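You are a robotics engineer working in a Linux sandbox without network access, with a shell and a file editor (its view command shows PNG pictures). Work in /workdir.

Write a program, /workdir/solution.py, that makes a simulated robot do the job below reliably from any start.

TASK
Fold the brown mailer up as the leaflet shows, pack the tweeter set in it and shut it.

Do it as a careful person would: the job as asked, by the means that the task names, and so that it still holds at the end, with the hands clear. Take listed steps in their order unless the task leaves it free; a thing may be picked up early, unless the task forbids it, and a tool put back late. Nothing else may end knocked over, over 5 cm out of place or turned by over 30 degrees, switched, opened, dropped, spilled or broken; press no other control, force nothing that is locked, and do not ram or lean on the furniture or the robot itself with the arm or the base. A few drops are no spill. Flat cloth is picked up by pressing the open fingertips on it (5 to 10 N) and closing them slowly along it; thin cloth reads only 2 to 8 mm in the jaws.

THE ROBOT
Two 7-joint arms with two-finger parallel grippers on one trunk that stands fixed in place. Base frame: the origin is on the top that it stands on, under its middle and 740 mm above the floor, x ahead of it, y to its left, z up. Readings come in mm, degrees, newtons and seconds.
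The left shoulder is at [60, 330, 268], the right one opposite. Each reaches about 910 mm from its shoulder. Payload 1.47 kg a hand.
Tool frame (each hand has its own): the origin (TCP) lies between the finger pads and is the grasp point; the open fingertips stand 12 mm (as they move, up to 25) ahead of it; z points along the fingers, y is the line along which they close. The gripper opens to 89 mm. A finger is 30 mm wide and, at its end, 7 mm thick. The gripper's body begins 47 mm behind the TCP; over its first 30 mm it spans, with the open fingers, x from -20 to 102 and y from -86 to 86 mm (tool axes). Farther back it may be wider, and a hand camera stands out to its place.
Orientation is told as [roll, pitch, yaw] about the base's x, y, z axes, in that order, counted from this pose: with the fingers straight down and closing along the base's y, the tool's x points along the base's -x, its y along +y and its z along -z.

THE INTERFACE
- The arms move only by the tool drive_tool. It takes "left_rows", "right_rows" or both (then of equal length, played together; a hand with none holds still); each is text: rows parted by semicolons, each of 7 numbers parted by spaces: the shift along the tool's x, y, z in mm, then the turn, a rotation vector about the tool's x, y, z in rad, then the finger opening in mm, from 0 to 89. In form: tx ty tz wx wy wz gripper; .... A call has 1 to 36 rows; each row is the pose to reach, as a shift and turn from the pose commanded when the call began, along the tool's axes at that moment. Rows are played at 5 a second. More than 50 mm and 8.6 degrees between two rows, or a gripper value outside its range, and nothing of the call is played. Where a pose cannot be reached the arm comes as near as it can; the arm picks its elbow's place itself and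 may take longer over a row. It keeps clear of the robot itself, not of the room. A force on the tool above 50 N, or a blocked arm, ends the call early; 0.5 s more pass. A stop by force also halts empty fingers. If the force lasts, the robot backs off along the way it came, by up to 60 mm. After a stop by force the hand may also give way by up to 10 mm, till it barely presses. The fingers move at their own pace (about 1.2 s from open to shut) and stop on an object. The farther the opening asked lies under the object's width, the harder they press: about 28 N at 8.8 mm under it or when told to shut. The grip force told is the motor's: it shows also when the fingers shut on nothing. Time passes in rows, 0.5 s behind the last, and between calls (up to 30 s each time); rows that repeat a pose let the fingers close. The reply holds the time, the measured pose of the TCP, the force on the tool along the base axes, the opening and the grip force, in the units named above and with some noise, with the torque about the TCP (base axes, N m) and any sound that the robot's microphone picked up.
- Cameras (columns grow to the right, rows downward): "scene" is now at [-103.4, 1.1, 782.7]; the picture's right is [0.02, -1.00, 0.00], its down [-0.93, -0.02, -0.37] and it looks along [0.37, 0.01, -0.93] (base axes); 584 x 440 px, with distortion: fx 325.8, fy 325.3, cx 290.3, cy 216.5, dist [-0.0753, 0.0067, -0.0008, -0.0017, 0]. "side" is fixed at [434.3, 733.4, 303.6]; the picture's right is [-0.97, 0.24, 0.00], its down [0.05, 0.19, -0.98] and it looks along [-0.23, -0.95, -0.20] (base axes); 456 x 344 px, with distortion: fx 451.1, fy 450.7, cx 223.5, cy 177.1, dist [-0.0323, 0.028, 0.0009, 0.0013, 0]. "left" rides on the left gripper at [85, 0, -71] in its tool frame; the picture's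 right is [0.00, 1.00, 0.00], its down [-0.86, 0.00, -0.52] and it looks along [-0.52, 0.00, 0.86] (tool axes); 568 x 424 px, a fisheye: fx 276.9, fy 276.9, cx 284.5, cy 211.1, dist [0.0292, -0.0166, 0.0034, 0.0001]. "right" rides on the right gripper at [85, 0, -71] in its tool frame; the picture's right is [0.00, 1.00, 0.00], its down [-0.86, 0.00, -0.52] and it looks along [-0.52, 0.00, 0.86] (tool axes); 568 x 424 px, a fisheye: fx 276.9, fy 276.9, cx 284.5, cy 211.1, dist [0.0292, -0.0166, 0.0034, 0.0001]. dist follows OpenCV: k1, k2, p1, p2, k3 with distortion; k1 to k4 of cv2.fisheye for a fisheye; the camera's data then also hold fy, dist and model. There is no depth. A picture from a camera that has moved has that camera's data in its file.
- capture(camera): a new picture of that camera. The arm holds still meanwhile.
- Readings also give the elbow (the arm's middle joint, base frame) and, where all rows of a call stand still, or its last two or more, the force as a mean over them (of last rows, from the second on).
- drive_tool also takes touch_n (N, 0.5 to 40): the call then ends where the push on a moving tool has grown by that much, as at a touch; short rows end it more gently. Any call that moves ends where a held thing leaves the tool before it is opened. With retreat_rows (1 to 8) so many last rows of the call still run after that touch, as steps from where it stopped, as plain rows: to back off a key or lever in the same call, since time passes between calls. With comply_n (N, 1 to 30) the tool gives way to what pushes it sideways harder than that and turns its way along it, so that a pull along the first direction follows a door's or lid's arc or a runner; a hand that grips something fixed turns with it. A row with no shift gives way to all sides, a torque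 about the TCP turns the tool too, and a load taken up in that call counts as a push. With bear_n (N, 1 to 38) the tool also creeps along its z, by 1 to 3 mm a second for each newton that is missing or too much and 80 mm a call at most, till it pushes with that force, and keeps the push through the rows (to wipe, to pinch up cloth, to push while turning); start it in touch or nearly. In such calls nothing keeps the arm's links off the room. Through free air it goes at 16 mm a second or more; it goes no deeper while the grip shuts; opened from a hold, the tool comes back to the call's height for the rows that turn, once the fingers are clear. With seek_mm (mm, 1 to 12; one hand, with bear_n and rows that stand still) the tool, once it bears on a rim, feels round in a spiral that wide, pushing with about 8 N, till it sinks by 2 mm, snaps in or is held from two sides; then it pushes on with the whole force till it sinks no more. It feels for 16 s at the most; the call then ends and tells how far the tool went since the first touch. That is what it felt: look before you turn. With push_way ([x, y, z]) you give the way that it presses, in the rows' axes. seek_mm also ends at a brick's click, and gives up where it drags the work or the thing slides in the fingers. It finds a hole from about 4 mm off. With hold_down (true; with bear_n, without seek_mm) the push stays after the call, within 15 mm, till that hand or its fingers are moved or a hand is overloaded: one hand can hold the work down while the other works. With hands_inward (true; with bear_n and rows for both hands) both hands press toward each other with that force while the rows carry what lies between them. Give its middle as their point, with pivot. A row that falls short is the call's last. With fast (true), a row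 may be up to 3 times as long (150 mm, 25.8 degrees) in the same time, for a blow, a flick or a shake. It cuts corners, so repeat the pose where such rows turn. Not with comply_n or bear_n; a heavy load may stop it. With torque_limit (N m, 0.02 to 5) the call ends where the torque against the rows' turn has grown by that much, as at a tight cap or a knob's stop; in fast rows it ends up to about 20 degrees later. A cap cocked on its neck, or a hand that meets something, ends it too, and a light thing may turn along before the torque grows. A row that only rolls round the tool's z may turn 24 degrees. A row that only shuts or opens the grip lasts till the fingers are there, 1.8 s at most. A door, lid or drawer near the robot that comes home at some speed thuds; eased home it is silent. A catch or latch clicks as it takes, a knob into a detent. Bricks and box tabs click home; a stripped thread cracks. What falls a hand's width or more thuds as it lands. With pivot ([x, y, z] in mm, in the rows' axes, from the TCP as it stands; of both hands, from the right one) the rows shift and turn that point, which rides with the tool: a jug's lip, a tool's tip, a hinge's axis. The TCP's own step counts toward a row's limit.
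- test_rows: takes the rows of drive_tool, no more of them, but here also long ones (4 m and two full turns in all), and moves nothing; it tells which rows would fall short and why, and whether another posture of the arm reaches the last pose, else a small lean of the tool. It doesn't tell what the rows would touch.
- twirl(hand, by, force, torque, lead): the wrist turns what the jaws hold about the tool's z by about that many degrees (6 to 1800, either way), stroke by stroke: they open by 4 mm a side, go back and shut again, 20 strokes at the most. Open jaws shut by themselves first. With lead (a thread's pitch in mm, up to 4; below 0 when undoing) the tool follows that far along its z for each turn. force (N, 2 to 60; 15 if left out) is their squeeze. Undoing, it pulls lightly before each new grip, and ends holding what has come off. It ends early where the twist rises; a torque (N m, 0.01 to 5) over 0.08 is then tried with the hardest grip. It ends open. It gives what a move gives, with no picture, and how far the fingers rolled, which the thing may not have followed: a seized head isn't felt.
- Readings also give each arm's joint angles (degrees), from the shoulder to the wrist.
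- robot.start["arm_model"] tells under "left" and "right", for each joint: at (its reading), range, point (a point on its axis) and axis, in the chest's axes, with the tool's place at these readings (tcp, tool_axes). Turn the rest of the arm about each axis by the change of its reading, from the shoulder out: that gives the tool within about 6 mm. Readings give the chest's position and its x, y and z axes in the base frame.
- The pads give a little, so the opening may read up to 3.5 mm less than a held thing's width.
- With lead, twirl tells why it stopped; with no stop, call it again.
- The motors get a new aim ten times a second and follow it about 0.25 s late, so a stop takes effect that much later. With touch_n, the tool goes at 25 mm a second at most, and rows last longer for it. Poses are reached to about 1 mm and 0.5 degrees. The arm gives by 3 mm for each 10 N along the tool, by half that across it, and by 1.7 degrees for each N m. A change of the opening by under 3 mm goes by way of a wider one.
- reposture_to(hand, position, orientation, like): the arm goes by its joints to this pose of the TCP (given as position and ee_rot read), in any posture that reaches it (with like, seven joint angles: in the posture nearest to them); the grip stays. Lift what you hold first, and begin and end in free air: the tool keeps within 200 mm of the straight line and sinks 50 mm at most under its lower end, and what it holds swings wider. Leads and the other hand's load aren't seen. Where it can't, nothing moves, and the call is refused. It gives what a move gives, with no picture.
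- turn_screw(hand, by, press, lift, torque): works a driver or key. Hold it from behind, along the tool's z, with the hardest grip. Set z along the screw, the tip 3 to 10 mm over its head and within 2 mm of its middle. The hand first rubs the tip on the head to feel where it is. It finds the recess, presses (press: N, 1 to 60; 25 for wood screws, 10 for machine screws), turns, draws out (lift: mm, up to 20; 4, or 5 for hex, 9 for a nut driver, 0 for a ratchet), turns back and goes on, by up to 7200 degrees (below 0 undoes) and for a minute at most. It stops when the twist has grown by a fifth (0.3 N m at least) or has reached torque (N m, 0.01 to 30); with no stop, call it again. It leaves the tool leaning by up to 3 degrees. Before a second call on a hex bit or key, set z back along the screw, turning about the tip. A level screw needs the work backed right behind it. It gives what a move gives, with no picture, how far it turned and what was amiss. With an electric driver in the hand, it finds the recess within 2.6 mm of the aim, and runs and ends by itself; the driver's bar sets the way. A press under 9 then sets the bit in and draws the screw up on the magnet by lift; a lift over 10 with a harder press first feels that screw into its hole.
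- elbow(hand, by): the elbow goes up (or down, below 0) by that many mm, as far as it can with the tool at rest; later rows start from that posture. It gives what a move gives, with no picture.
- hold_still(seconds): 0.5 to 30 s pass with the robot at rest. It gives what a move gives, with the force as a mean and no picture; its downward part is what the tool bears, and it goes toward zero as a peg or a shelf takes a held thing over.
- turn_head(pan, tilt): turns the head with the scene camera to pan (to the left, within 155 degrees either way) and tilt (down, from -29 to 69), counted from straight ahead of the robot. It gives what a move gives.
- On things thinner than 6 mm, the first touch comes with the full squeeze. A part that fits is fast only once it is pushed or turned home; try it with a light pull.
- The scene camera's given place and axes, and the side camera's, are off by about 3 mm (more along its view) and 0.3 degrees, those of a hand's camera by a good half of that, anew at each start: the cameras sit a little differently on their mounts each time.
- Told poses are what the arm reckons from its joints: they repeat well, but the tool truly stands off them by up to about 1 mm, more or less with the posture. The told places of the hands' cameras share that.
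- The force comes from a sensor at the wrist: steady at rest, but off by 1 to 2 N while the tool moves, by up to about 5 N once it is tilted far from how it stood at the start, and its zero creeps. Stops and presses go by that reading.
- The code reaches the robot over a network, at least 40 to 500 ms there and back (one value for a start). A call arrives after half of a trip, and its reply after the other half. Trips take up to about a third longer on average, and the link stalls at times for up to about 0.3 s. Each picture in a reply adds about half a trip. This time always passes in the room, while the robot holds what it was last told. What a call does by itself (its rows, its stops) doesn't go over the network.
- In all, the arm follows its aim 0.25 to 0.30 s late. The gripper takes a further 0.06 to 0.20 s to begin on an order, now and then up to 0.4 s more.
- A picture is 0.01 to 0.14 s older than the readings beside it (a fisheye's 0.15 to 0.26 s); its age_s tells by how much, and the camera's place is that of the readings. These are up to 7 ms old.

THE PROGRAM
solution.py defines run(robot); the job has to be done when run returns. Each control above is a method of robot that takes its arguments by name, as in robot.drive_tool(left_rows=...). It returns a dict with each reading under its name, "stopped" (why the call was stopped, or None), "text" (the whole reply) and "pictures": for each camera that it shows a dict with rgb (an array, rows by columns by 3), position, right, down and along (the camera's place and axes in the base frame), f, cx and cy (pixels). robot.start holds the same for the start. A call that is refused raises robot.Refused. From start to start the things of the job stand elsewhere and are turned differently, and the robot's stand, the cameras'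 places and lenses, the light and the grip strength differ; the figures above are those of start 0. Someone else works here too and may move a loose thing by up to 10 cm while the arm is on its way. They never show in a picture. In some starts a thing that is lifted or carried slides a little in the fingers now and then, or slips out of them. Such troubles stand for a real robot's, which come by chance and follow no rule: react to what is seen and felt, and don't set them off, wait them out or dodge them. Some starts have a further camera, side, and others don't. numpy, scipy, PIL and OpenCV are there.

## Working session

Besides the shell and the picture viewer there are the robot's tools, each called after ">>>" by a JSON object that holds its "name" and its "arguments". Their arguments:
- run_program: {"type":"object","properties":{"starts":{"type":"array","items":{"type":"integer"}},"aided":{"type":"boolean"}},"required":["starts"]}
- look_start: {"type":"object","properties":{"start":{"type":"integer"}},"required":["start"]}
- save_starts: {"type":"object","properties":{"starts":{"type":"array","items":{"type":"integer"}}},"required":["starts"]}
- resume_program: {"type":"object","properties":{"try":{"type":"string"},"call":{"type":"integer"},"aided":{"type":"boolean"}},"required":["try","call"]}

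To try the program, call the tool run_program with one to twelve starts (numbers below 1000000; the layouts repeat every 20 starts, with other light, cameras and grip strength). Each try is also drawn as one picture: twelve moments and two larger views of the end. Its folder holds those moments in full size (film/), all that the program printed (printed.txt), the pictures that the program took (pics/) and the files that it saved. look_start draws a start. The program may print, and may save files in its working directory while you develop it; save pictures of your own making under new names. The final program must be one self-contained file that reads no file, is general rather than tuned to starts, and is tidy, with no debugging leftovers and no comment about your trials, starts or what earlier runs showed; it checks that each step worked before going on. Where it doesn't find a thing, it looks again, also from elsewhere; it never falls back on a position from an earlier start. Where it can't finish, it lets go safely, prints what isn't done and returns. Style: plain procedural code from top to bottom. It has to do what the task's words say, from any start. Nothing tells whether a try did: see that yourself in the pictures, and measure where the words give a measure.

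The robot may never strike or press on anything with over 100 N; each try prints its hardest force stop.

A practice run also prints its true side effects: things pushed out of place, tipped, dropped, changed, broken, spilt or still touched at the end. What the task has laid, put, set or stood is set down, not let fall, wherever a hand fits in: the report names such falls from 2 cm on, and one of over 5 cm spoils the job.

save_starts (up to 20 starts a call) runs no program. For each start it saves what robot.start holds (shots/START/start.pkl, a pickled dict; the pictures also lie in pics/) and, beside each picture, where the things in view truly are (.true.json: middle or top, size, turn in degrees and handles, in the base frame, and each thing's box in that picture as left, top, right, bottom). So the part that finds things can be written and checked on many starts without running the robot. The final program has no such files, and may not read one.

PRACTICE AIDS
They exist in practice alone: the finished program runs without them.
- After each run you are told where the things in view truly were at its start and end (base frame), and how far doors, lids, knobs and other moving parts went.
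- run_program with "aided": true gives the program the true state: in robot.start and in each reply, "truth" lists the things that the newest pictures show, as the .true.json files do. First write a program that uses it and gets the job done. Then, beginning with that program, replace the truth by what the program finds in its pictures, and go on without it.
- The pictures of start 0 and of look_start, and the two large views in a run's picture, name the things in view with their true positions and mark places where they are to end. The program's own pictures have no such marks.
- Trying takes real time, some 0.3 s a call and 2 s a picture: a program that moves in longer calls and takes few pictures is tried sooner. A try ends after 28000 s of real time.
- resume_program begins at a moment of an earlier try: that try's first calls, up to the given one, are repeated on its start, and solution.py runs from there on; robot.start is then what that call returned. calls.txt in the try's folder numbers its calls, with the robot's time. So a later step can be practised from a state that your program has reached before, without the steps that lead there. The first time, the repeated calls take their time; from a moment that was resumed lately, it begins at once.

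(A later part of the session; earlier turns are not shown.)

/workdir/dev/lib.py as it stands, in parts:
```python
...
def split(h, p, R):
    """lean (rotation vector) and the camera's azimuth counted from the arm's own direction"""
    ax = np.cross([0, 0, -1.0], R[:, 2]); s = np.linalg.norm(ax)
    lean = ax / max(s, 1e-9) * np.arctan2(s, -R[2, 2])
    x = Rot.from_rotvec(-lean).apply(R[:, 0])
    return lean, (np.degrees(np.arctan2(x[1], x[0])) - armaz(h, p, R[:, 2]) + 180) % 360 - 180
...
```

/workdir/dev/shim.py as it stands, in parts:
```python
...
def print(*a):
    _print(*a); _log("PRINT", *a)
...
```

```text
truly, parts that move: brown mailer left inner wall turns from 90 (shut) to 0 (open) degrees: 0 at the start, 0 to 109.5 on the way, 98.9 at the end; brown mailer left wall top turns from 90 (shut) to 0 (open) degrees: 0 at the start, -0.6 to 98.1 on the way, 80.2 at the end; brown mailer left outer wall turns from 90 (shut) to 0 (open) degrees: -0 at the start, -0 to 90.5 on the way, 89.5 at the end; brown mailer left front ear turns from 90 (shut) to 0 (open) degrees: -0 at the start, -52.5 to 148.1 on the way, 89.5 at the end; brown mailer left back ear turns from 90 (shut) to 0 (open) degrees: 0 at the start, -26.6 to 154.3 on the way, 89.5 at the end; brown mailer front wall turns from 90 (shut) to 0 (open) degrees: 0 at the start, 0 to 152.9 on the way, 90.3 at the end; brown mailer right front ear turns from 90 (shut) to 0 (open) degrees: -0 at the start, -52.5 to 147.4 on the way, 89.5 at the end; brown mailer left lid wing turns from 90 (shut) to 0 (open) degrees: 0 at the start, 0 to 167.2 on the way, 98.3 at the end
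The tweeter set is packed and the mailer is shut.

start 319: the program ran to its end; ended at 1684 s after 740 calls; force stops 1, the hardest at 50 N; side effects: none; picture: runs/072_start319/film.png
truly, at the start (base frame, mm): brown mailer middle [147.0, -83.0, 2.0], turned 100.0 degrees; tweeter set middle [0.0, 153.0, 19.0], turned 118.0 degrees; brown mailer inside top [143.0, -84.0, 3.0], turned 100.0 degrees; brown mailer left front ear middle [249.0, -187.0, 2.0], turned to -0.0 degrees (shut 90.0, open 0.0); brown mailer right front ear middle [207.0, 49.0, 2.0], turned to -0.0 degrees (shut 90.0, open 0.0); brown mailer front wall middle [229.0, -69.0, 2.0], turned to 0.0 degrees (shut 90.0, open 0.0); brown mailer left inner wall middle [179.0, -265.0, 2.0], turned to 0.0 degrees (shut 90.0, open 0.0); brown mailer left wall top middle [174.0, -236.0, 2.0], turned to 0.0 degrees (shut 90.0, open 0.0); brown mailer left outer wall middle [169.0, -207.0, 2.0], turned to -0.0 degrees (shut 90.0, open 0.0); brown mailer right outer wall middle [126.0, 40.0, 2.0], turned to -0.0 degrees (shut 90.0, open 0.0); brown mailer right wall top middle [120.0, 69.0, 2.0], turned to 0.0 degrees (shut 90.0, open 0.0); brown mailer right inner wall middle [115.0, 98.0, 2.0], turned to 0.0 degrees (shut 90.0, open 0.0)
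truly, at the end (base frame, mm): brown mailer middle [231.0, -72.0, 2.0], turned -116.0 degrees; tweeter set middle [229.0, -75.0, 22.0], turned 65.0 degrees; brown mailer inside top [235.0, -74.0, 3.0], turned -116.0 degrees; brown mailer right wall top middle [190.0, -158.0, 55.0], turned to 80.5 degrees (shut 90.0, open 0.0); brown mailer right back ear middle [220.0, -172.0, 27.0], turned to 89.5 degrees (shut 90.0, open 0.0); brown mailer right lid wing middle [197.0, -150.0, 33.0], turned to 95.7 degrees (shut 90.0, open 0.0); brown mailer right outer wall middle [189.0, -161.0, 28.0], turned to 89.5 degrees (shut 90.0, open 0.0); brown mailer right inner wall middle [192.0, -154.0, 30.0], turned to 98.6 degrees (shut 90.0, open 0.0); brown mailer back wall middle [283.0, -97.0, 28.0], turned to 88.2 degrees (shut 90.0, open 0.0); brown mailer lid middle [234.0, -73.0, 52.0], turned to 94.2 degrees (shut 90.0, open 0.0); brown mailer right front ear middle [162.0, -144.0, 27.0], turned to 89.5 degrees (shut 90.0, open 0.0); brown mailer left wall top middle [272.0, 14.0, 55.0], turned to 79.8 degrees (shut 90.0, open 0.0); brown mailer tuck flap middle [184.0, -49.0, 27.0], turned to 85.0 degrees (shut 90.0, open 0.0); brown mailer left front ear middle [244.0, 28.0, 27.0], turned to 89.5 degrees (shut 90.0, open 0.0); brown mailer front wall middle [180.0, -47.0, 28.0], turned to 90.4 degrees (shut 90.0, open 0.0); brown mailer left outer wall middle [274.0, 17.0, 28.0], turned to 89.6 degrees (shut 90.0, open 0.0)
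truly, parts that move: brown mailer left front ear turns from 90 (shut) to 0 (open) degrees: -0 at the start, -50.4 to 150 on the way, 89.5 at the end; brown mailer right front ear turns from 90 (shut) to 0 (open) degrees: -0 at the start, -50.4 to 149.6 on the way, 89.5 at the end; brown mailer front wall turns from 90 (shut) to 0 (open) degrees: 0 at the start, -0.1 to 152.3 on the way, 90.4 at the end; brown mailer left inner wall turns from 90 (shut) to 0 (open) degrees: 0 at the start, -0.5 to 110.2 on the way, 99.3 at the end; brown mailer left wall top turns from 90 (shut) to 0 (open) degrees: 0 at the start, -0.5 to 98.3 on the way, 79.8 at the end; brown mailer left outer wall turns from 90 (shut) to 0 (open) degrees: -0 at the start, -0 to 90.5 on the way, 89.6 at the end; brown mailer right outer wall turns from 90 (shut) to 0 (open) degrees: -0 at the start, -0.2 to 90.5 on the way, 89.5 at the end; brown mailer right wall top turns from 90 (shut) to 0 (open) degrees: 0 at the start, 0 to 98.1 on the way, 80.5 at the end
moving the tweeter set aside: the fingers came down on the tweeter set; trying again
The tweeter set is packed and the mailer is shut.

start 300: the program ran to its end; ended at 1544 s after 692 calls; force stops 0; side effects: none; picture: runs/072_start300/film.png
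truly, at the start (base frame, mm): brown mailer middle [227.0, -166.0, 2.0], turned 115.0 degrees; tweeter set middle [171.0, 163.0, 19.0], turned -160.0 degrees; brown mailer inside top [223.0, -167.0, 3.0], turned 115.0 degrees; brown mailer front wall middle [302.0, -131.0, 2.0], turned to 0.0 degrees (shut 90.0, open 0.0); brown mailer left inner wall middle [304.0, -333.0, 2.0], turned to 0.0 degrees (shut 90.0, open 0.0); brown mailer right front ear middle [251.0, -23.0, 2.0], turned to -0.0 degrees (shut 90.0, open 0.0); brown mailer left wall top middle [291.0, -306.0, 2.0], turned to 0.0 degrees (shut 90.0, open 0.0); brown mailer left front ear middle [351.0, -240.0, 2.0], turned to -0.0 degrees (shut 90.0, open 0.0); brown mailer left outer wall middle [279.0, -279.0, 2.0], turned to -0.0 degrees (shut 90.0, open 0.0); brown mailer left back ear middle [202.0, -309.0, 2.0], turned to 0.0 degrees (shut 90.0, open 0.0); brown mailer right outer wall middle [174.0, -52.0, 2.0], turned to -0.0 degrees (shut 90.0, open 0.0); brown mailer right wall top middle [162.0, -25.0, 2.0], turned to 0.0 degrees (shut 90.0, open 0.0); brown mailer right inner wall middle [150.0, 2.0, 2.0], turned to 0.0 degrees (shut 90.0, open 0.0); brown mailer left lid wing middle [120.0, -331.0, 2.0], turned to 0.0 degrees (shut 90.0, open 0.0); brown mailer back wall middle [151.0, -200.0, 2.0], turned to -0.0 degrees (shut 90.0, open 0.0); brown mailer right back ear middle [102.0, -91.0, 2.0], turned to 0.0 degrees (shut 90.0, open 0.0)
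truly, at the end (base frame, mm): brown mailer middle [275.0, -49.0, 2.0], turned -92.0 degrees; tweeter set middle [272.0, -46.0, 22.0], turned -92.0 degrees; brown mailer inside top [279.0, -49.0, 3.0], turned -92.0 degrees; brown mailer right wall top middle [273.0, -144.0, 55.0], turned to 80.5 degrees (shut 90.0, open 0.0); brown mailer right outer wall middle [272.0, -148.0, 28.0], turned to 89.5 degrees (shut 90.0, open 0.0); brown mailer right back ear middle [305.0, -145.0, 28.0], turned to 89.5 degrees (shut 90.0, open 0.0); brown mailer right lid wing middle [276.0, -135.0, 33.0], turned to 94.8 degrees (shut 90.0, open 0.0); brown mailer right inner wall middle [273.0, -141.0, 30.0], turned to 98.6 degrees (shut 90.0, open 0.0); brown mailer right front ear middle [241.0, -143.0, 27.0], turned to 89.5 degrees (shut 90.0, open 0.0); brown mailer lid middle [278.0, -49.0, 52.0], turned to 94.3 degrees (shut 90.0, open 0.0); brown mailer left wall top middle [278.0, 46.0, 55.0], turned to 79.9 degrees (shut 90.0, open 0.0); brown mailer back wall middle [333.0, -51.0, 28.0], turned to 88.1 degrees (shut 90.0, open 0.0); brown mailer left outer wall middle [278.0, 49.0, 28.0], turned to 89.5 degrees (shut 90.0, open 0.0); brown mailer left back ear middle [310.0, 45.0, 28.0], turned to 89.5 degrees (shut 90.0, open 0.0); brown mailer left inner wall middle [278.0, 42.0, 30.0], turned to 99.2 degrees (shut 90.0, open 0.0); brown mailer left lid wing middle [280.0, 37.0, 33.0], turned to 93.2 degrees (shut 90.0, open 0.0)
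truly, parts that move: brown mailer front wall turns from 90 (shut) to 0 (open) degrees: 0 at the start, 0 to 152.4 on the way, 90.2 at the end; brown mailer left inner wall turns from 90 (shut) to 0 (open) degrees: 0 at the start, -0.7 to 110.1 on the way, 99.2 at the end; brown mailer right front ear turns from 90 (shut) to 0 (open) degrees: -0 at the start, -50.9 to 149.4 on the way, 89.5 at the end; brown mailer left wall top turns from 90 (shut) to 0 (open) degrees: 0 at the start, -0.6 to 98.2 on the way, 79.9 at the end; brown mailer left front ear turns from 90 (shut) to 0 (open) degrees: -0 at the start, -50.9 to 147.7 on the way, 89.5 at the end; brown mailer left outer wall turns from 90 (shut) to 0 (open) degrees: -0 at the start, -0 to 90.5 on the way, 89.5 at the end; brown mailer left back ear turns from 90 (shut) to 0 (open) degrees: 0 at the start, -27.9 to 151 on the way, 89.5 at the end; brown mailer right outer wall turns from 90 (shut) to 0 (open) degrees: -0 at the start, -0 to 90.5 on the way, 89.5 at the end
The tweeter set is packed and the mailer is shut.

start 309: the program ran to its end; ended at 1619 s after 672 calls; force stops 0; side effects: none; picture: runs/072_start309/film.png
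truly, at the start (base frame, mm): brown mailer middle [218.0, -128.0, 2.0], turned 109.0 degrees; tweeter set middle [257.0, 106.0, 19.0], turned 138.0 degrees; brown mailer inside top [214.0, -130.0, 3.0], turned 109.0 degrees; brown mailer right front ear middle [256.0, 11.0, 2.0], turned to -0.0 degrees (shut 90.0, open 0.0); brown mailer front wall middle [296.0, -101.0, 2.0], turned to 0.0 degrees (shut 90.0, open 0.0); brown mailer right outer wall middle [177.0, -10.0, 2.0], turned to -0.0 degrees (shut 90.0, open 0.0); brown mailer right wall top middle [167.0, 18.0, 2.0], turned to 0.0 degrees (shut 90.0, open 0.0); brown mailer right inner wall middle [158.0, 46.0, 2.0], turned to 0.0 degrees (shut 90.0, open 0.0); brown mailer left front ear middle [334.0, -215.0, 2.0], turned to -0.0 degrees (shut 90.0, open 0.0); brown mailer left inner wall middle [278.0, -303.0, 2.0], turned to 0.0 degrees (shut 90.0, open 0.0); brown mailer left wall top middle [268.0, -275.0, 2.0], turned to 0.0 degrees (shut 90.0, open 0.0); brown mailer right back ear middle [102.0, -42.0, 2.0], turned to 0.0 degrees (shut 90.0, open 0.0); brown mailer left outer wall middle [259.0, -247.0, 2.0], turned to -0.0 degrees (shut 90.0, open 0.0); brown mailer back wall middle [139.0, -156.0, 2.0], turned to -0.0 degrees (shut 90.0, open 0.0)
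truly, at the end (base frame, mm): brown mailer middle [274.0, -48.0, 2.0], turned -92.0 degrees; tweeter set middle [272.0, -46.0, 22.0], turned 88.0 degrees; brown mailer inside top [278.0, -49.0, 3.0], turned -92.0 degrees; brown mailer right wall top middle [271.0, -144.0, 55.0], turned to 80.2 degrees (shut 90.0, open 0.0); brown mailer right outer wall middle [271.0, -147.0, 28.0], turned to 89.5 degrees (shut 90.0, open 0.0); brown mailer right back ear middle [304.0, -144.0, 28.0], turned to 89.5 degrees (shut 90.0, open 0.0); brown mailer right inner wall middle [272.0, -140.0, 30.0], turned to 98.9 degrees (shut 90.0, open 0.0); brown mailer right lid wing middle [275.0, -134.0, 33.0], turned to 95.4 degrees (shut 90.0, open 0.0); brown mailer right front ear middle [240.0, -143.0, 27.0], turned to 89.5 degrees (shut 90.0, open 0.0); brown mailer left wall top middle [277.0, 47.0, 55.0], turned to 80.4 degrees (shut 90.0, open 0.0); brown mailer lid middle [277.0, -49.0, 52.0], turned to 94.4 degrees (shut 90.0, open 0.0); brown mailer left outer wall middle [277.0, 50.0, 28.0], turned to 89.5 degrees (shut 90.0, open 0.0); brown mailer back wall middle [331.0, -50.0, 28.0], turned to 88.0 degrees (shut 90.0, open 0.0); brown mailer left back ear middle [309.0, 46.0, 28.0], turned to 89.5 degrees (shut 90.0, open 0.0); brown mailer left inner wall middle [276.0, 43.0, 30.0], turned to 98.8 degrees (shut 90.0, open 0.0); brown mailer left lid wing middle [279.0, 37.0, 33.0], turned to 94.3 degrees (shut 90.0, open 0.0)
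truly, parts that move: brown mailer right front ear turns from 90 (shut) to 0 (open) degrees: -0 at the start, -58 to 148.1 on the way, 89.5 at the end; brown mailer front wall turns from 90 (shut) to 0 (open) degrees: 0 at the start, 0 to 154.5 on the way, 90.5 at the end; brown mailer right outer wall turns from 90 (shut) to 0 (open) degrees: -0 at the start, -0 to 90.5 on the way, 89.5 at the end; brown mailer right wall top turns from 90 (shut) to 0 (open) degrees: 0 at the start, 0 to 98.1 on the way, 80.2 at the end; brown mailer right inner wall turns from 90 (shut) to 0 (open) degrees: 0 at the start, -0.7 to 110.1 on the way, 98.9 at the end; brown mailer left front ear turns from 90 (shut) to 0 (open) degrees: -0 at the start, -58 to 151.1 on the way, 89.5 at the end; brown mailer left inner wall turns from 90 (shut) to 0 (open) degrees: 0 at the start, -0.4 to 110.2 on the way, 98.8 at the end; brown mailer left wall top turns from 90 (shut) to 0 (open) degrees: 0 at the start, -0.6 to 98.3 on the way, 80.4 at the end
The tweeter set is packed and the mailer is shut.

start 315: the program ran to its end; ended at 1650 s after 770 calls; force stops 4, the hardest at 50 N; side effects: none; picture: runs/072_start315/film.png
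truly, at the start (base frame, mm): brown mailer middle [35.0, 170.0, 2.0], turned -91.0 degrees; tweeter set middle [220.0, -44.0, 19.0], turned -104.0 degrees; brown mailer inside top [39.0, 170.0, 3.0], turned -91.0 degrees; leaflet middle [458.0, 246.0, 133.0], turned -80.0 degrees; tape dispenser middle [440.0, 680.0, 36.0], turned -75.0 degrees; brown mailer tuck flap middle [277.0, 166.0, 2.0], turned to -0.0 degrees (shut 90.0, open 0.0); duct tape middle [440.0, -270.0, 24.0], turned -90.0 degrees; brown mailer right lid wing middle [199.0, 61.0, 2.0], turned to 0.0 degrees (shut 90.0, open 0.0); detail spray middle [750.0, -230.0, 172.0], turned 180.0 degrees; detail spray trigger middle [781.0, -230.0, 240.0], turned to -0.0 degrees (shut 0.0, open 20.0); brown mailer lid middle [199.0, 167.0, 2.0], turned to -0.0 degrees (shut 90.0, open 0.0); brown mailer left lid wing middle [202.0, 274.0, 2.0], turned to 0.0 degrees (shut 90.0, open 0.0); brown mailer right back ear middle [114.0, 49.0, 2.0], turned to 0.0 degrees (shut 90.0, open 0.0)
truly, at the end (base frame, mm): brown mailer middle [236.0, -68.0, 2.0], turned -116.0 degrees; tweeter set middle [232.0, -66.0, 22.0], turned -115.0 degrees; brown mailer inside top [239.0, -70.0, 3.0], turned -116.0 degrees; leaflet middle [475.0, 291.0, 133.0], turned -80.0 degrees; brown mailer right wall top middle [194.0, -154.0, 55.0], turned to 80.8 degrees (shut 90.0, open 0.0); brown mailer right back ear middle [223.0, -168.0, 28.0], turned to 89.5 degrees (shut 90.0, open 0.0); duct tape middle [448.0, -278.0, 24.0], turned -89.0 degrees; brown mailer right lid wing middle [200.0, -147.0, 33.0], turned to 92.0 degrees (shut 90.0, open 0.0); brown mailer right outer wall middle [193.0, -157.0, 28.0], turned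 to 89.5 degrees (shut 90.0, open 0.0); brown mailer right inner wall middle [196.0, -150.0, 30.0], turned to 98.3 degrees (shut 90.0, open 0.0); brown mailer back wall middle [287.0, -93.0, 28.0], turned to 88.1 degrees (shut 90.0, open 0.0); brown mailer lid middle [239.0, -70.0, 52.0], turned to 94.3 degrees (shut 90.0, open 0.0); brown mailer right front ear middle [166.0, -140.0, 27.0], turned to 89.5 degrees (shut 90.0, open 0.0); brown mailer left wall top middle [277.0, 17.0, 55.0], turned to 80.7 degrees (shut 90.0, open 0.0); brown mailer left front ear middle [249.0, 31.0, 27.0], turned to 89.5 degrees (shut 90.0, open 0.0); brown mailer left outer wall middle [279.0, 20.0, 28.0], turned to 89.5 degrees (shut 90.0, open 0.0)
truly, parts that move: brown mailer tuck flap turns from 90 (shut) to 0 (open) degrees: -0 at the start, -28.3 to 118.5 on the way, 84.8 at the end; brown mailer right lid wing turns from 90 (shut) to 0 (open) degrees: 0 at the start, -10.8 to 157.8 on the way, 92 at the end; detail spray trigger turns from 0 (shut) to 20 (open) degrees: -0 at the start, -0 to -0 on the way, -0 at the end; brown mailer lid turns from 90 (shut) to 0 (open) degrees: -0 at the start, -51.3 to 94.3 on the way, 94.3 at the end; brown mailer left lid wing turns from 90 (shut) to 0 (open) degrees: 0 at the start, 0 to 160 on the way, 93.4 at the end; brown mailer right back ear turns from 90 (shut) to 0 (open) degrees: 0 at the start, -50 to 152.2 on the way, 89.5 at the end; brown mailer left back ear turns from 90 (shut) to 0 (open) degrees: 0 at the start, -50 to 150.8 on the way, 89.5 at the end; brown mailer back wall turns from 90 (shut) to 0 (open) degrees: -0 at the start, -0.2 to 153.7 on the way, 88.1 at the end
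folding a back ear in: the left hand fell 15 mm short; trying again
The tweeter set is packed and the mailer is shut.
```

```bash
cd /workdir; for r in runs/072_*; do echo "== $r"; grep -n -i "limit\|blocked" $r/calls.txt | cut -c1-260; done; head -5 runs/072_start315/calls.txt | cut -c1-300; ls runs/072_start315 runs/072_start315/film
```

```text
== runs/072_start300
== runs/072_start305
== runs/072_start307
== runs/072_start309
== runs/072_start311
== runs/072_start312
== runs/072_start314
== runs/072_start315
== runs/072_start316
== runs/072_start317
== runs/072_start318
== runs/072_start319
1 3.5 s reposture_to
2 7.2 s reposture_to
3 8.2 s drive_tool
4 8.3 s capture
5 8.4 s capture
runs/072_start315:
calls.txt
film
film.png
pics
printed.txt
solution.py

runs/072_start315/film:
00_0s.png
01_49s.png
02_101s.png
03_162s.png
04_265s.png
05_410s.png
06_573s.png
07_750s.png
08_928s.png
09_1144s.png
10_1410s.png
11_1650s.png
```

View /workdir/runs/072_start315/film.png

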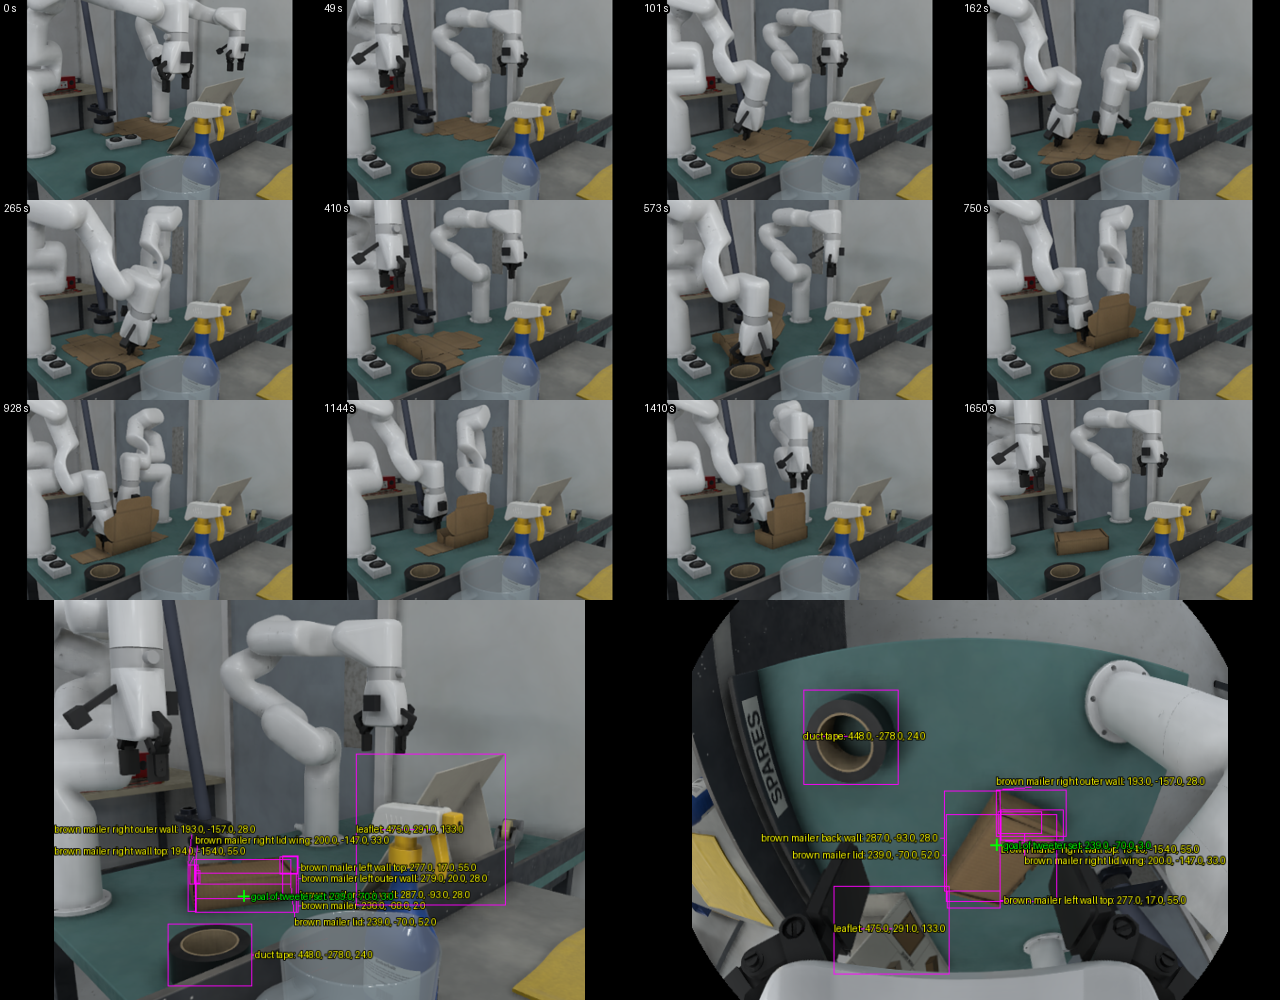

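```bash
cd /workdir; python3 - <<'E'
from PIL import Image, ImageDraw
import glob
fs=sorted(glob.glob('runs/072_start315/film/*.png'))
im=Image.open(fs[0]); print(im.size)
W,H=im.size
crop=(int(W*.52),int(H*.3),int(W*.92),int(H*.8))
tiles=[]
for f in fs:
    t=Image.open(f).convert('RGB').crop(crop).resize((300,280))
    d=ImageDraw.Draw(t); d.text((3,3),f.split('/')[-1],fill=(255,0,0))
    d.line([(245,0),(245,280)],fill=(255,0,0))
    tiles.append(t)
o=Image.new('RGB',(1200,840))
for i,t in enumerate(tiles): o.paste(t,((i%4)*300,(i//4)*280))
o.save('dev/leaf315.png')
E
sed -n 1,60p runs/072_start315/calls.txt | tr '\n' ';'; ls runs/072_start315/pics | head -30 | tr '\n' ' '
```

```text
(640, 400)
1 3.5 s reposture_to;2 7.2 s reposture_to;3 8.2 s drive_tool;4 8.3 s capture;5 8.4 s capture;6 12.1 s drive_tool;7 13.3 s elbow;8 16.9 s drive_tool;9 18.1 s elbow;10 18.2 s capture;11 18.4 s capture;12 22.9 s drive_tool;13 26.9 s drive_tool;14 27.0 s capture;15 31.0 s drive_tool;16 32.4 s drive_tool;17 33.4 s drive_tool;18 37.5 s drive_tool;19 39.0 s drive_tool;20 40.5 s drive_tool;21 41.9 s drive_tool;22 42.0 s capture;23 43.3 s drive_tool;24 45.0 s drive_tool;25 47.2 s drive_tool;26 49.4 s drive_tool;27 49.5 s capture;28 49.6 s capture;29 54.1 s drive_tool;30 56.3 s drive_tool;31 56.4 s test_rows;32 64.0 s drive_tool;33 65.4 s drive_tool;34 66.6 s drive_tool;35 68.5 s drive_tool;36 70.3 s drive_tool;37 72.5 s drive_tool;38 72.6 s capture;39 72.8 s capture;40 75.0 s drive_tool;41 77.4 s drive_tool;42 79.8 s drive_tool;43 81.6 s drive_tool;44 82.8 s elbow;45 85.7 s drive_tool;46 88.1 s drive_tool;47 88.2 s test_rows;48 92.8 s drive_tool;49 94.2 s drive_tool;50 95.4 s drive_tool;51 97.3 s drive_tool;52 99.1 s drive_tool;53 100.9 s drive_tool;54 102.2 s reposture_to;55 103.5 s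 drive_tool;56 105.3 s drive_tool;57 107.7 s drive_tool;58 107.8 s capture;59 107.9 s capture;60 110.1 s drive_tool;000_left.json 000_left.png 000_right.json 000_right.png 000_scene.json 000_scene.png 000_side.json 000_side.png 005_left.json 005_left.png 006_right.json 006_right.png 012_left.json 012_left.png 013_right.json 013_right.png 018_right.json 018_right.png 028_right.json 028_right.png 035_left.json 035_left.png 036_right.json 036_right.png 049_left.json 049_left.png 050_right.json 050_right.png 075_left.json 075_left.png 
```

View /workdir/dev/leaf315.png

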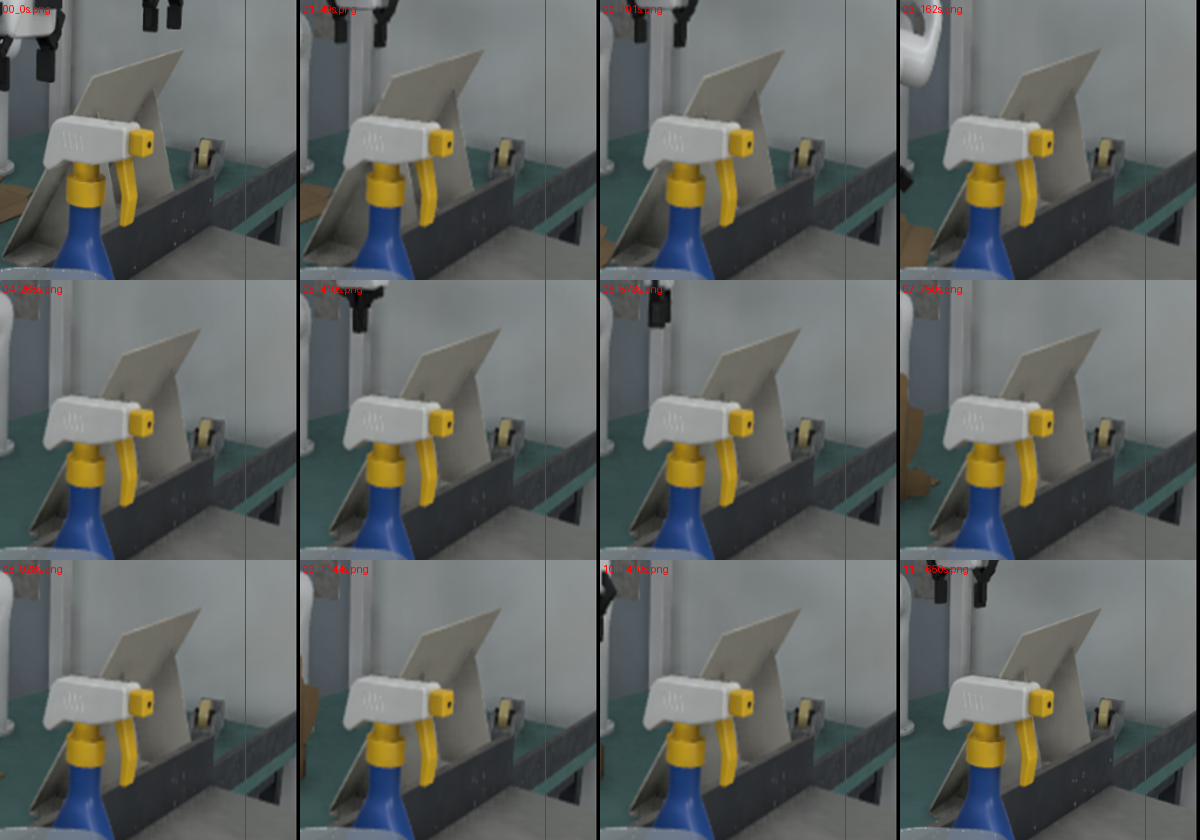

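```bash
cd /workdir; sed -n 50,135p runs/072_start315/calls.txt | tr '\n' ';'; echo; ls runs/072_start315/pics | grep png | head -40 | tr '\n' ' '; echo; grep -n "^def " dev/p3.py; cat dev/shim.py | head -80
```

```text
50 95.4 s drive_tool;51 97.3 s drive_tool;52 99.1 s drive_tool;53 100.9 s drive_tool;54 102.2 s reposture_to;55 103.5 s drive_tool;56 105.3 s drive_tool;57 107.7 s drive_tool;58 107.8 s capture;59 107.9 s capture;60 110.1 s drive_tool;61 111.2 s elbow;62 114.0 s drive_tool;63 116.4 s drive_tool;64 118.2 s drive_tool;65 119.5 s elbow;66 121.9 s drive_tool;67 124.2 s drive_tool;68 124.3 s test_rows;69 127.8 s drive_tool;70 129.3 s drive_tool;71 130.6 s drive_tool;72 132.4 s drive_tool;73 134.2 s drive_tool;74 136.0 s drive_tool;75 137.3 s drive_tool;76 139.1 s drive_tool;77 141.5 s drive_tool;78 142.9 s reposture_to;79 142.9 s capture;80 143.1 s capture;81 145.2 s drive_tool;82 148.2 s drive_tool;83 150.6 s drive_tool;84 152.4 s drive_tool;85 153.6 s elbow;86 156.1 s drive_tool;87 158.4 s drive_tool;88 158.5 s test_rows;89 162.0 s drive_tool;90 163.4 s drive_tool;91 164.6 s drive_tool;92 166.5 s drive_tool;93 168.3 s drive_tool;94 170.1 s drive_tool;95 171.3 s drive_tool;96 173.2 s drive_tool;97 175.6 s drive_tool;98 175.7 s capture;99 175.8 s capture;100 177.9 s drive_tool;101 180.4 s drive_tool;102 182.8 s drive_tool;103 184.6 s drive_tool;104 187.0 s drive_tool;105 189.4 s drive_tool;106 189.5 s test_rows;107 196.5 s drive_tool;108 197.9 s drive_tool;109 199.2 s drive_tool;110 201.0 s drive_tool;111 202.8 s drive_tool;112 205.1 s drive_tool;113 206.3 s drive_tool;114 208.1 s drive_tool;115 210.5 s drive_tool;116 210.6 s capture;117 210.7 s capture;118 212.8 s drive_tool;119 215.3 s drive_tool;120 217.5 s drive_tool;121 220.5 s drive_tool;122 222.8 s drive_tool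;123 222.9 s test_rows;124 230.6 s drive_tool;125 232.0 s drive_tool;126 233.2 s drive_tool;127 235.0 s drive_tool;128 236.2 s drive_tool;129 238.1 s drive_tool;130 239.9 s drive_tool;131 242.1 s drive_tool;132 244.7 s drive_tool;133 244.8 s capture;134 244.9 s capture;135 247.0 s drive_tool;
000_left.png 000_right.png 000_scene.png 000_side.png 005_left.png 006_right.png 012_left.png 013_right.png 018_right.png 028_right.png 035_left.png 036_right.png 049_left.png 050_right.png 075_left.png 076_right.png 100_left.png 101_right.png 123_left.png 124_right.png 144_left.png 145_right.png 163_left.png 164_right.png 182_left.png 183_right.png 184_left.png 186_right.png 189_left.png 196_left.png 203_right.png 207_right.png 224_right.png 255_left.png 256_right.png 265_left.png 293_left.png 294_right.png 303_left.png 321_left.png 
3:def lookout(hand):
8:def survey():
27:def elbow_room(hand, pose, frames, balls):
42:def tweeter_grasp(hand, start, routes):
53:def holding_pose(point, tool, frame, height, opening=35):
57:def spot_tweeter(hand, height=30):
68:def take_tweeter(hand, routes, opening=82):
85:def set_down(hand, point, tool, frame, opening):
97:def parking_place(hand):
106:def park_tweeter():
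116:def tweeter_parked():
121:def check_tweeter():
138:def drag_pose(hand, point, height=0):
144:def drag_paths(points, frames):
162:def plan_drag():
204:def slide_blank():
225:def check_blank():
234:def size_up_table():
241:def calibrate():


# ======== development shim ========
import pickle, time, traceback
np.set_printoptions(suppress=True, precision=1, linewidth=200)
_LOG = open("log.txt", "w"); _TR = open("trace.txt", "w")
_T = {}; _N = [0]; _VIEWS = {}
_NAMES = {"front": "front wall", "back": "back wall", "lid": "lid", "flap": "tuck flap"}
_SHORT = {"front": "FW", "back": "BW", "lid": "LID", "flap": "TF"}
for _s, _w in ((1, "right"), (-1, "left")):
    for _k, _n, _a in (("front ear", "front ear", "fe"), ("back ear", "back ear", "be"), ("outer", "outer wall", "o"), ("top", "wall top", "t"), ("inner", "inner wall", "i"), ("wing", "lid wing", "w")):
        _NAMES[_k, _s] = _w + " " + _n; _SHORT[_k, _s] = _w[0] + _a
def _log(*a):
    _LOG.write("#%d %.0f " % (_N[0], BOT.get("reading", {}).get("t", 0)) + " ".join(str(x) for x in a) + "\n"); _LOG.flush()
def _truth():
    m = _T.get("brown mailer"); o = {}
    if m: o.update(x=m["centre"][0], y=m["centre"][1], yaw=m["yaw"], tilt=m["tilt"])
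    for k, n in _NAMES.items():
        if "brown mailer " + n in _T: o[k] = _T["brown mailer " + n]["now"]
    return o
_last = {}
def _changes():
    t = _truth(); o = ""
    if "x" in t:
        m = (t["x"], t["y"], t["yaw"], t["tilt"])
        if _last.get("M") != m: o += " M=%g,%g,%g" % m[:3] + (" tilt%g" % m[3] if m[3] else ""); _last["M"] = m
    w = _T.get("tweeter set")
    if w:
        m = (*w["centre"], w["yaw"], w["tilt"])
        if _last.get("W") != m: o += " TW=%g,%g,%g,%g tilt%g" % m; _last["W"] = m
    for k in _NAMES:
        if k in t and abs(t[k] - _last.get(k, 0)) >= 1.5: o += " %s=%.0f" % (_SHORT[k], t[k]); _last[k] = t[k]
    return o
class _Proxy:
    def __init__(self, robot):
        self._r = robot; self.start = robot.start; self.Refused = robot.Refused; self._note(robot.start)
    def _note(self, r):
        for t in r.get("truth") or []: _T[t["name"]] = t
    def __getattr__(self, name):
        f = getattr(self._r, name)
        def call(**kw):
            try: r = f(**kw)
            except self.Refused as e:
                _TR.write("#%d REFUSED %s %s\n" % (_N[0], name, str(e)[:150])); raise
            _N[0] += 1; self._note(r)
            import sys
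            fr = sys._getframe(1); who = []
            while fr and len(who) < 2:
                n = fr.f_code.co_name
                if n not in ("drive", "go", "shift", "grip", "wrapped", "<listcomp>", "<lambda>", "step", "run", "_run", "wait"): who.append(n)
                fr = fr.f_back
            o = "#%d %s %s" % (_N[0], r.get("t", ""), "<".join(who))
            if name == "test_rows": o += " " + r["text"][:300].replace("\n", " | ")
            if "left_position" in r and "yaw" in MODEL:
                old = BOT["reading"]; BOT["reading"] = r
                for h in HANDS:
                    if h + "_rows" in kw or kw.get("hand") == h or (name == "hold_still" and measured(h)[0][2] < 250):
                        o += " %s%s F%s g%.0f" % (h[0].upper(), fingertips(h), force(h), width(h))
                        if r["stopped"] and "as much as" not in r["stopped"] or name == "reposture_to" or who[0] in ("come_in", "swing"): o += " q" + str(np.round(r[h + "_joint angles"]).astype(int))
                        if h == "right" and r["right_elbow"][1] < -490: o += " ELBOW%.0f" % r["right_elbow"][1]
                BOT["reading"] = old
                o += "".join(" !" + l[:150] for l in r["text"].split("\n") if l.startswith("heard") or "out of reach" in l)
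                if r["stopped"]: o += " TOUCH" if "as much as was asked" in r["stopped"] else " STOP " + r["stopped"][:95]
            _TR.write(" ".join((o + " |" + _changes()).split()).replace("[ ", "[") + "\n"); _TR.flush()
            return r
        return call
def _versus():
    t = _truth(); o = "model %s" % place()
    if "x" in t: o += " err %s" % np.array([MODEL["x"] - t["x"], MODEL["y"] - t["y"], wrap(MODEL["yaw"] - t["yaw"])])
    return o + "".join(" %s=%.0f/%s" % (_SHORT[k], MODEL[k], "%.0f" % t[k] if k in t else "?") for k in _NAMES if abs(MODEL[k]) > 2.5 and abs(MODEL[k] - t.get(k, 999)) > 2.5 or abs(MODEL[k] - t.get(k, MODEL[k])) > 4)
def _wrap(name, after):
    f = globals()[name]
    def wrapped(*a, **kw):
        before = dict(MODEL); t0 = time.process_time(); r = f(*a, **kw); after(r, a, kw, before, time.process_time() - t0); return r
    globals()[name] = wrapped
def _save_view(r, a, kw, before, dt):
    r["id"] = _N[0]
    with open("view_%04d.pkl" % _N[0], "wb") as f:
        pickle.dump(dict(picture={k: v for k, v in r.items() if k not in ("white", "brown", "table", "known", "behind", "vote", "sure")}, hand=a[0], other=measured(OTHER[a[0]]), model=before, truth=_truth(), tweeter=_T.get("tweeter set")), f)
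_Q = []
```

```bash
cd /workdir; cat dev/p3.py
```

```text
# ---------------------------------------------------------------- setting the things out

def lookout(hand):
    """The pose from which a hand's camera sees its own half of the table."""
    return np.array([300.0, 240 * SIDE[hand], 300]), upright((1, 0), (12, 0)), 89


def survey():
    """Find the blank and the tweeter set, and map the table; further views follow where one is missing."""
    for hand in freest_first():
        reposture(hand, lookout(hand))
    drive({hand: [lookout(hand)] * 2 for hand in HANDS})
    views = [capture(hand) for hand in HANDS]
    withdraw()
    for y, camera in ((0, None), (130, (0.5, -1)), (300, (-0.6, 1))):
        for hand in HANDS if camera else ():
            travel(hand, (np.array([320.0, y * SIDE[hand], 300]), upright((camera[0], camera[1] * SIDE[hand])), 89))
        views += [capture(hand) for hand in HANDS]
        ROOM["tweeter"] = find_tweeter(views)
        if ROOM["tweeter"] is not None and find_blank(views) > 0.5:
            note_table(views)
            withdraw()
            return
    raise Unfinished("finding the mailer and the tweeter set")


def elbow_room(hand, pose, frames, balls):
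    """How much room a hand has, in a pose that rides in each of many frames; below 0 it doesn't fit."""
    position, tool, _ = pose
    centres = position + np.vstack([balls[:, :3], [0, 0, -247], [100, 0, -247]]) @ tool.T
    x, y = in_frames(centres, frames)
    wrist, camera = x[..., -2] + 1j * y[..., -2], x[..., -1] + 1j * y[..., -1]
    out = wrist - complex(60, 330 * SIDE[hand])
    room = np.minimum(np.abs(out) - 215, 160 - np.abs(np.angle((camera - wrist) / out, deg=True)))
    for post_x, post_y, radius, height in POSTS:
        low = np.flatnonzero(centres[:-2, 2] - balls[:, 3] < height)
        gaps = np.hypot(x[..., low] - post_x, y[..., low] - post_y) - balls[low, 3]
        room = np.minimum(room, gaps.min(-1, initial=999) - radius - 8)
    return room


def tweeter_grasp(hand, start, routes):
    """The most comfortable hold that takes the tweeter set from start along one of the routes: (point, tool, route)."""
    options = []
    for route, camera, lean, offset in itertools.product(routes, (1, -1), (0, 12, -12, 24, -24, 34, -34), (0, 20, -20)):
        point, tool = np.array([offset, 0, 9 + 15 * abs(sin(lean))]), upright((camera, 0), (lean, 0))
        room = elbow_room(hand, at(point, tool, 57, frame=(0, 0, 0)), np.array([start, *route]), OPEN_HAND).min()
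        options.append((min(room, 10) * 3 - abs(lean) / 3 - abs(offset) / 2 - abs(wrap(route[-1][2] - start[2])) / 60,
                        point, tool, route))
    return max(options, key=lambda option: option[0])[1:]


def holding_pose(point, tool, frame, height, opening=35):
    return at(point + height * UP, tool, 57, frame=frame)[:2] + (opening,)


def spot_tweeter(hand, height=30):
    """Look for the tweeter set under a hand."""
    last = ROOM["tweeter"]
    seen = find_tweeter([capture(hand)], last[:2], 130, height)
    if seen is None:
        raise Mishap("the tweeter set is out of sight")
    seen[2] = last[2] + wrap(2 * (seen[2] - last[2])) / 2
    ROOM["tweeter"] = seen
    return np.linalg.norm(seen - last)


def take_tweeter(hand, routes, opening=82):
    """Grip the tweeter set after a last look from just above it, and lift it a little. Gives (point, tool, route)."""
    for _ in range(4):
        point, tool, route = tweeter_grasp(hand, ROOM["tweeter"], routes)
        hover = holding_pose(point, tool, ROOM["tweeter"], 75, opening)
        travel(hand, hover, TRAVEL_Z if np.linalg.norm(hover[0] - aim(hand)[0]) > 130 else hover[0][2])
        if spot_tweeter(hand) < 10:
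            break
    if go(hand, *[holding_pose(point, tool, ROOM["tweeter"], height, opening) for height in (55, 0)], mm=5, touch_n=6):
        raise Mishap("the fingers came down on the tweeter set")
    grip(hand, 35)
    shift(hand, 10 * UP, mm=5, loaded=True)
    if not carrying(hand):
        raise Mishap("the fingers missed the tweeter set")
    return point, tool, route


def set_down(hand, point, tool, frame, opening):
    """Lower the held tweeter set till it stands, and let go. Tells whether it got down."""
    ROOM["tweeter"] = np.array(frame)
    floor = holding_pose(point, tool, frame, -4)
    go(hand, floor, mm=4, touch_n=4, loaded=True)
    if aim(hand)[0][2] > floor[0][2] + 24:
        return False
    grip(hand, opening)
    shift(hand, 75 * UP, mm=20)
    return True


def parking_place(hand):
    """A place for the tweeter set on a hand's side, clear of the work and of other things."""
    outline = np.array(list(itertools.product(range(-50, 51, 25), (-25, 0, 25))))
    places = np.array([(x, y * SIDE[hand], 0.0) for y in (345, 375, 405) for x in (240, 225, 210)])
    x, y = in_frames(outline, places)
    beside_tweeter = np.hypot(x - ROOM["tweeter"][0], y - ROOM["tweeter"][1]) < 110
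    return places[np.argmax((map_at("table", x, y) | beside_tweeter & (x < ROOM["far edge"])).mean(1))]


def park_tweeter():
    """Move the tweeter set out of the way, just above the table."""
    hand = ROOM["packer"]
    spot = parking_place(hand)
    point, tool, (goal,) = take_tweeter(hand, [[spot], [spot + [0, 0, 180]]])
    go(hand, *flight(hand, aim(hand), holding_pose(point, tool, goal, 10)), mm=20, deg=6, loaded=True)
    set_down(hand, point, tool, goal, 85)
    spot_tweeter(hand)


def tweeter_parked():
    x, y, yaw = ROOM["tweeter"]
    return y * SIDE[ROOM["packer"]] - 68 * abs(sin(yaw)) > 322 and 190 < x < 270


def check_tweeter():
    """Find the tweeter set again, near its last place or else anywhere."""
    withdraw()
    views = []
    for _ in range(2):
        views += [capture(hand) for hand in HANDS]
        for centre, size in ((ROOM["tweeter"][:2], 130), ((160, 0), 460)):
            seen = find_tweeter(views, centre, size)
            if seen is not None:
                ROOM["tweeter"] = seen
                withdraw()
                return
        for hand in HANDS:
            travel(hand, lookout(hand))
    raise Unfinished("finding the tweeter set again")


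def drag_pose(hand, point, height=0):
    """The shut fingers leaning forward, with their lowest corner on a point (x + iy) of the table."""
    tool = upright((0.5, 0.87 * SIDE[hand]), (22, 0))
    return at([point.real, point.imag, height], tool, 0, [*-np.sign(tool[2, :2]) * [15, 7], 0], (0, 0, 0))


def drag_paths(points, frames):
    """The ways of fingers that set out from points (x + iy) and drag the blank through frames, and whether
    they stay on it. It slips under them on the way, and the more so when it has to turn."""
    def on_blank(point, frame):
        local = (point - complex(*frame[:2])) / np.exp(1j * np.radians(frame[2]))
        x, y = np.abs(local.real), local.imag
        return (x < 74) & (np.abs(y - 78) < 172) | (x < 132) & (np.abs(y) < 78) | (x < 190) & (np.abs(y) < 36)

    path, stays = [points], on_blank(points, frames[0])
    follows = np.interp(abs(frames[-1][2] - frames[0][2]), [8, 30], [0.88, 0.58])
    for a, b in zip(frames, frames[1:]):
        ridden = complex(*b[:2]) + (path[-1] - complex(*a[:2])) * np.exp(1j * np.radians(b[2] - a[2]))
        path.append(path[-1] + (ridden - path[-1]) / follows)
        for share in (0.75, 1.2):
            stays &= on_blank(path[-1], frames[0] + (b - frames[0]) * share)
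    return np.array(path), stays


def plan_drag():
    """The fingers' ways for the drag that takes the blank nearest to its station without sweeping into things.
    It takes two hands to turn the blank; where only one reaches it, that one pulls it straight."""
    grid = table_grid(10)
    crowded = cv2.dilate(ROOM["taken"].astype(np.uint8), np.ones((19, 21)), anchor=(7, 9)) > 0
    x, y, _ = np.moveaxis(grid, -1, 0)
    for hand in HANDS:
        before_mast = x > np.clip(110 - 0.45 * y * SIDE[hand], 60, None)
        allowed = before_mast & ~crowded & (x < ROOM["far edge"] - 15)
        ROOM[hand] = elbow_room(hand, drag_pose(hand, 0j), grid, SHUT_HAND) * allowed
    start, outline = place(), np.vstack([points[::3] for points, _ in RIMS.values()])
    ends = np.array([start + (FLAT_STATION - start) * [u, u, v] + [dx, dy, 0] for u in (1, 0.6, 0.3, 0)
                     for v in (1, 0.75, 0.5, 0.35, 0.2, 0) for dx in (0, 40, -40) for dy in (0, 50, -50)])
    frames = start + (ends - start)[:, None] * np.linspace(0, 1.15, 8)[:, None]
    x, y = in_frames(outline, frames)
    swept = (map_at("taken", x, y) | (np.hypot(x - ROOM["tweeter"][0], y - ROOM["tweeter"][1]) < 45)).sum(2)
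    overhang = in_frames(np.array([[0, 55]]), ends)[0][:, 0] - max(ROOM["far edge"] - 70, FLAT_STATION[0] + 1)
    cost = np.linalg.norm((ends - FLAT_STATION) * [1, 1, 3], axis=1) + 15 * (swept.max(1) - swept[:, 0])
    cost += 5 * overhang.clip(0) + 1.5 * (140 - ends[:, 0]).clip(0)
    points = (grid[::2, ::2, 0] + 1j * grid[::2, ::2, 1])[np.maximum(ROOM["left"], ROOM["right"])[::2, ::2] > 15]
    points = points[np.abs(points[:, None] - ROOM["awkward"]).min(1, initial=999) > 50]
    straight_pulls = []
    cramped = cost + (100 if start[0] > 160 else 1)  # the cost of the same drags with the arms close to the robot
    for index in np.argsort(np.r_[cost, cramped]):
        end, margin = ends[index % len(ends)], 35 if index < len(ends) else 15
        if np.linalg.norm((end - start) * [1, 1, 3]) < 10:
            continue
        paths, stays = drag_paths(points, np.linspace(start, end, 29))
        left, right = (paths[:, stays & (map_at(hand, paths.real, paths.imag).min(0) > margin)] for hand in HANDS)
        apart = left[::7, :, None] - right[::7, None]
        room = np.minimum(apart.imag.min(0) - 85, np.abs(apart).min(0) - 175)
        if room.size and room.max() > 0:
            a, b = np.unravel_index((np.minimum(room, 50) - np.abs(apart[0]) / 100).argmax(), room.shape)
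            return {"left": left[:, a], "right": right[:, b]}
        if end[2] == start[2]:
            straight_pulls += [{hand: ways[:, np.abs(ways[14] - complex(*(start + end)[:2] / 2)).argmin()]}
                               for hand, ways in zip(HANDS, (left, right)) if ways.size]
    if not straight_pulls:
        raise Unfinished("reaching the blank")
    return straight_pulls[0]


def slide_blank():
    """Press on the flat blank and drag it toward its station, as far as the arms keep clear of the robot."""
    paths, rows = plan_drag(), {}
    ROOM["awkward"] += [path[0] for path in paths.values()]
    for hand, path in paths.items():
        travel(hand, drag_pose(hand, path[0], 14), 190)
        go(hand, drag_pose(hand, path[0], -2), mm=2, touch_n=2)
        position, tool, _ = aim(hand)
        rows[hand] = [(position + [way.real, way.imag, 0], tool, 0) for way in np.pad(path - path[0], (5, 1), "edge")]
    trial = BOT["robot"].test_rows(**{hand + "_rows": rows_text(hand, rows[hand]) for hand in rows})
    count = min([36] + [int(row) - 3 for row in re.findall(r"fall short: row (\d+)", trial["text"])])
    if count > 10:
        BOT["reading"] = BOT["robot"].drive_tool(
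            **{hand + "_rows": rows_text(hand, rows[hand][:count]) for hand in rows}, bear_n=9)
        del ROOM["awkward"][-len(paths):]
    for hand in paths:
        set_aim(hand, *measured(hand))
    drive({hand: [moved(aim(hand), 25 * UP)] for hand in paths}, mm=8)
    check_blank()


def check_blank():
    withdraw()
    views = [capture(hand) for hand in HANDS]
    if find_blank(views) < 0.5:
        survey()
    note_table(views)
    return views


def size_up_table():
    """Note how near things stand ahead, and how far from the robot the box can be worked on."""
    x, y, _ = np.moveaxis(table_grid(10), -1, 0)
    ROOM["ahead"] = x[ROOM["taken"] & (x > 300) & (np.abs(y) < 200)].min(initial=999)
    ROOM["work x"] = np.clip(min(ROOM["far edge"] - 60, ROOM["ahead"] - 190), 230, 270)


def calibrate():
    """Work out how the hand cameras sit on their mounts, from views of the flat blank from several sides."""
    for _ in range(3):
        views = check_blank()
        for hand in HANDS:
            for x, y, camera in ((275, 30 * SIDE[hand] - 40, (1, 0)), (215, 40 * SIDE[hand] - 40, (-1, 0))):
                travel(hand, (np.array([x, y, 280.0]), upright(camera), 89))
                views.append(capture(hand))
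            rest(hand)
        start = {**MODEL, **{key: 0.0 for key in MODEL if key[0] == "mount"}}
        spread = {key: 2.5 if key[2] < 3 else 0.25 for key in MODEL if key[0] == "mount"}
        if refine(views, {**spread, "x": 10, "y": 10, "yaw": 4}, start) > 0.8:
            return
        MODEL.update(start)
```

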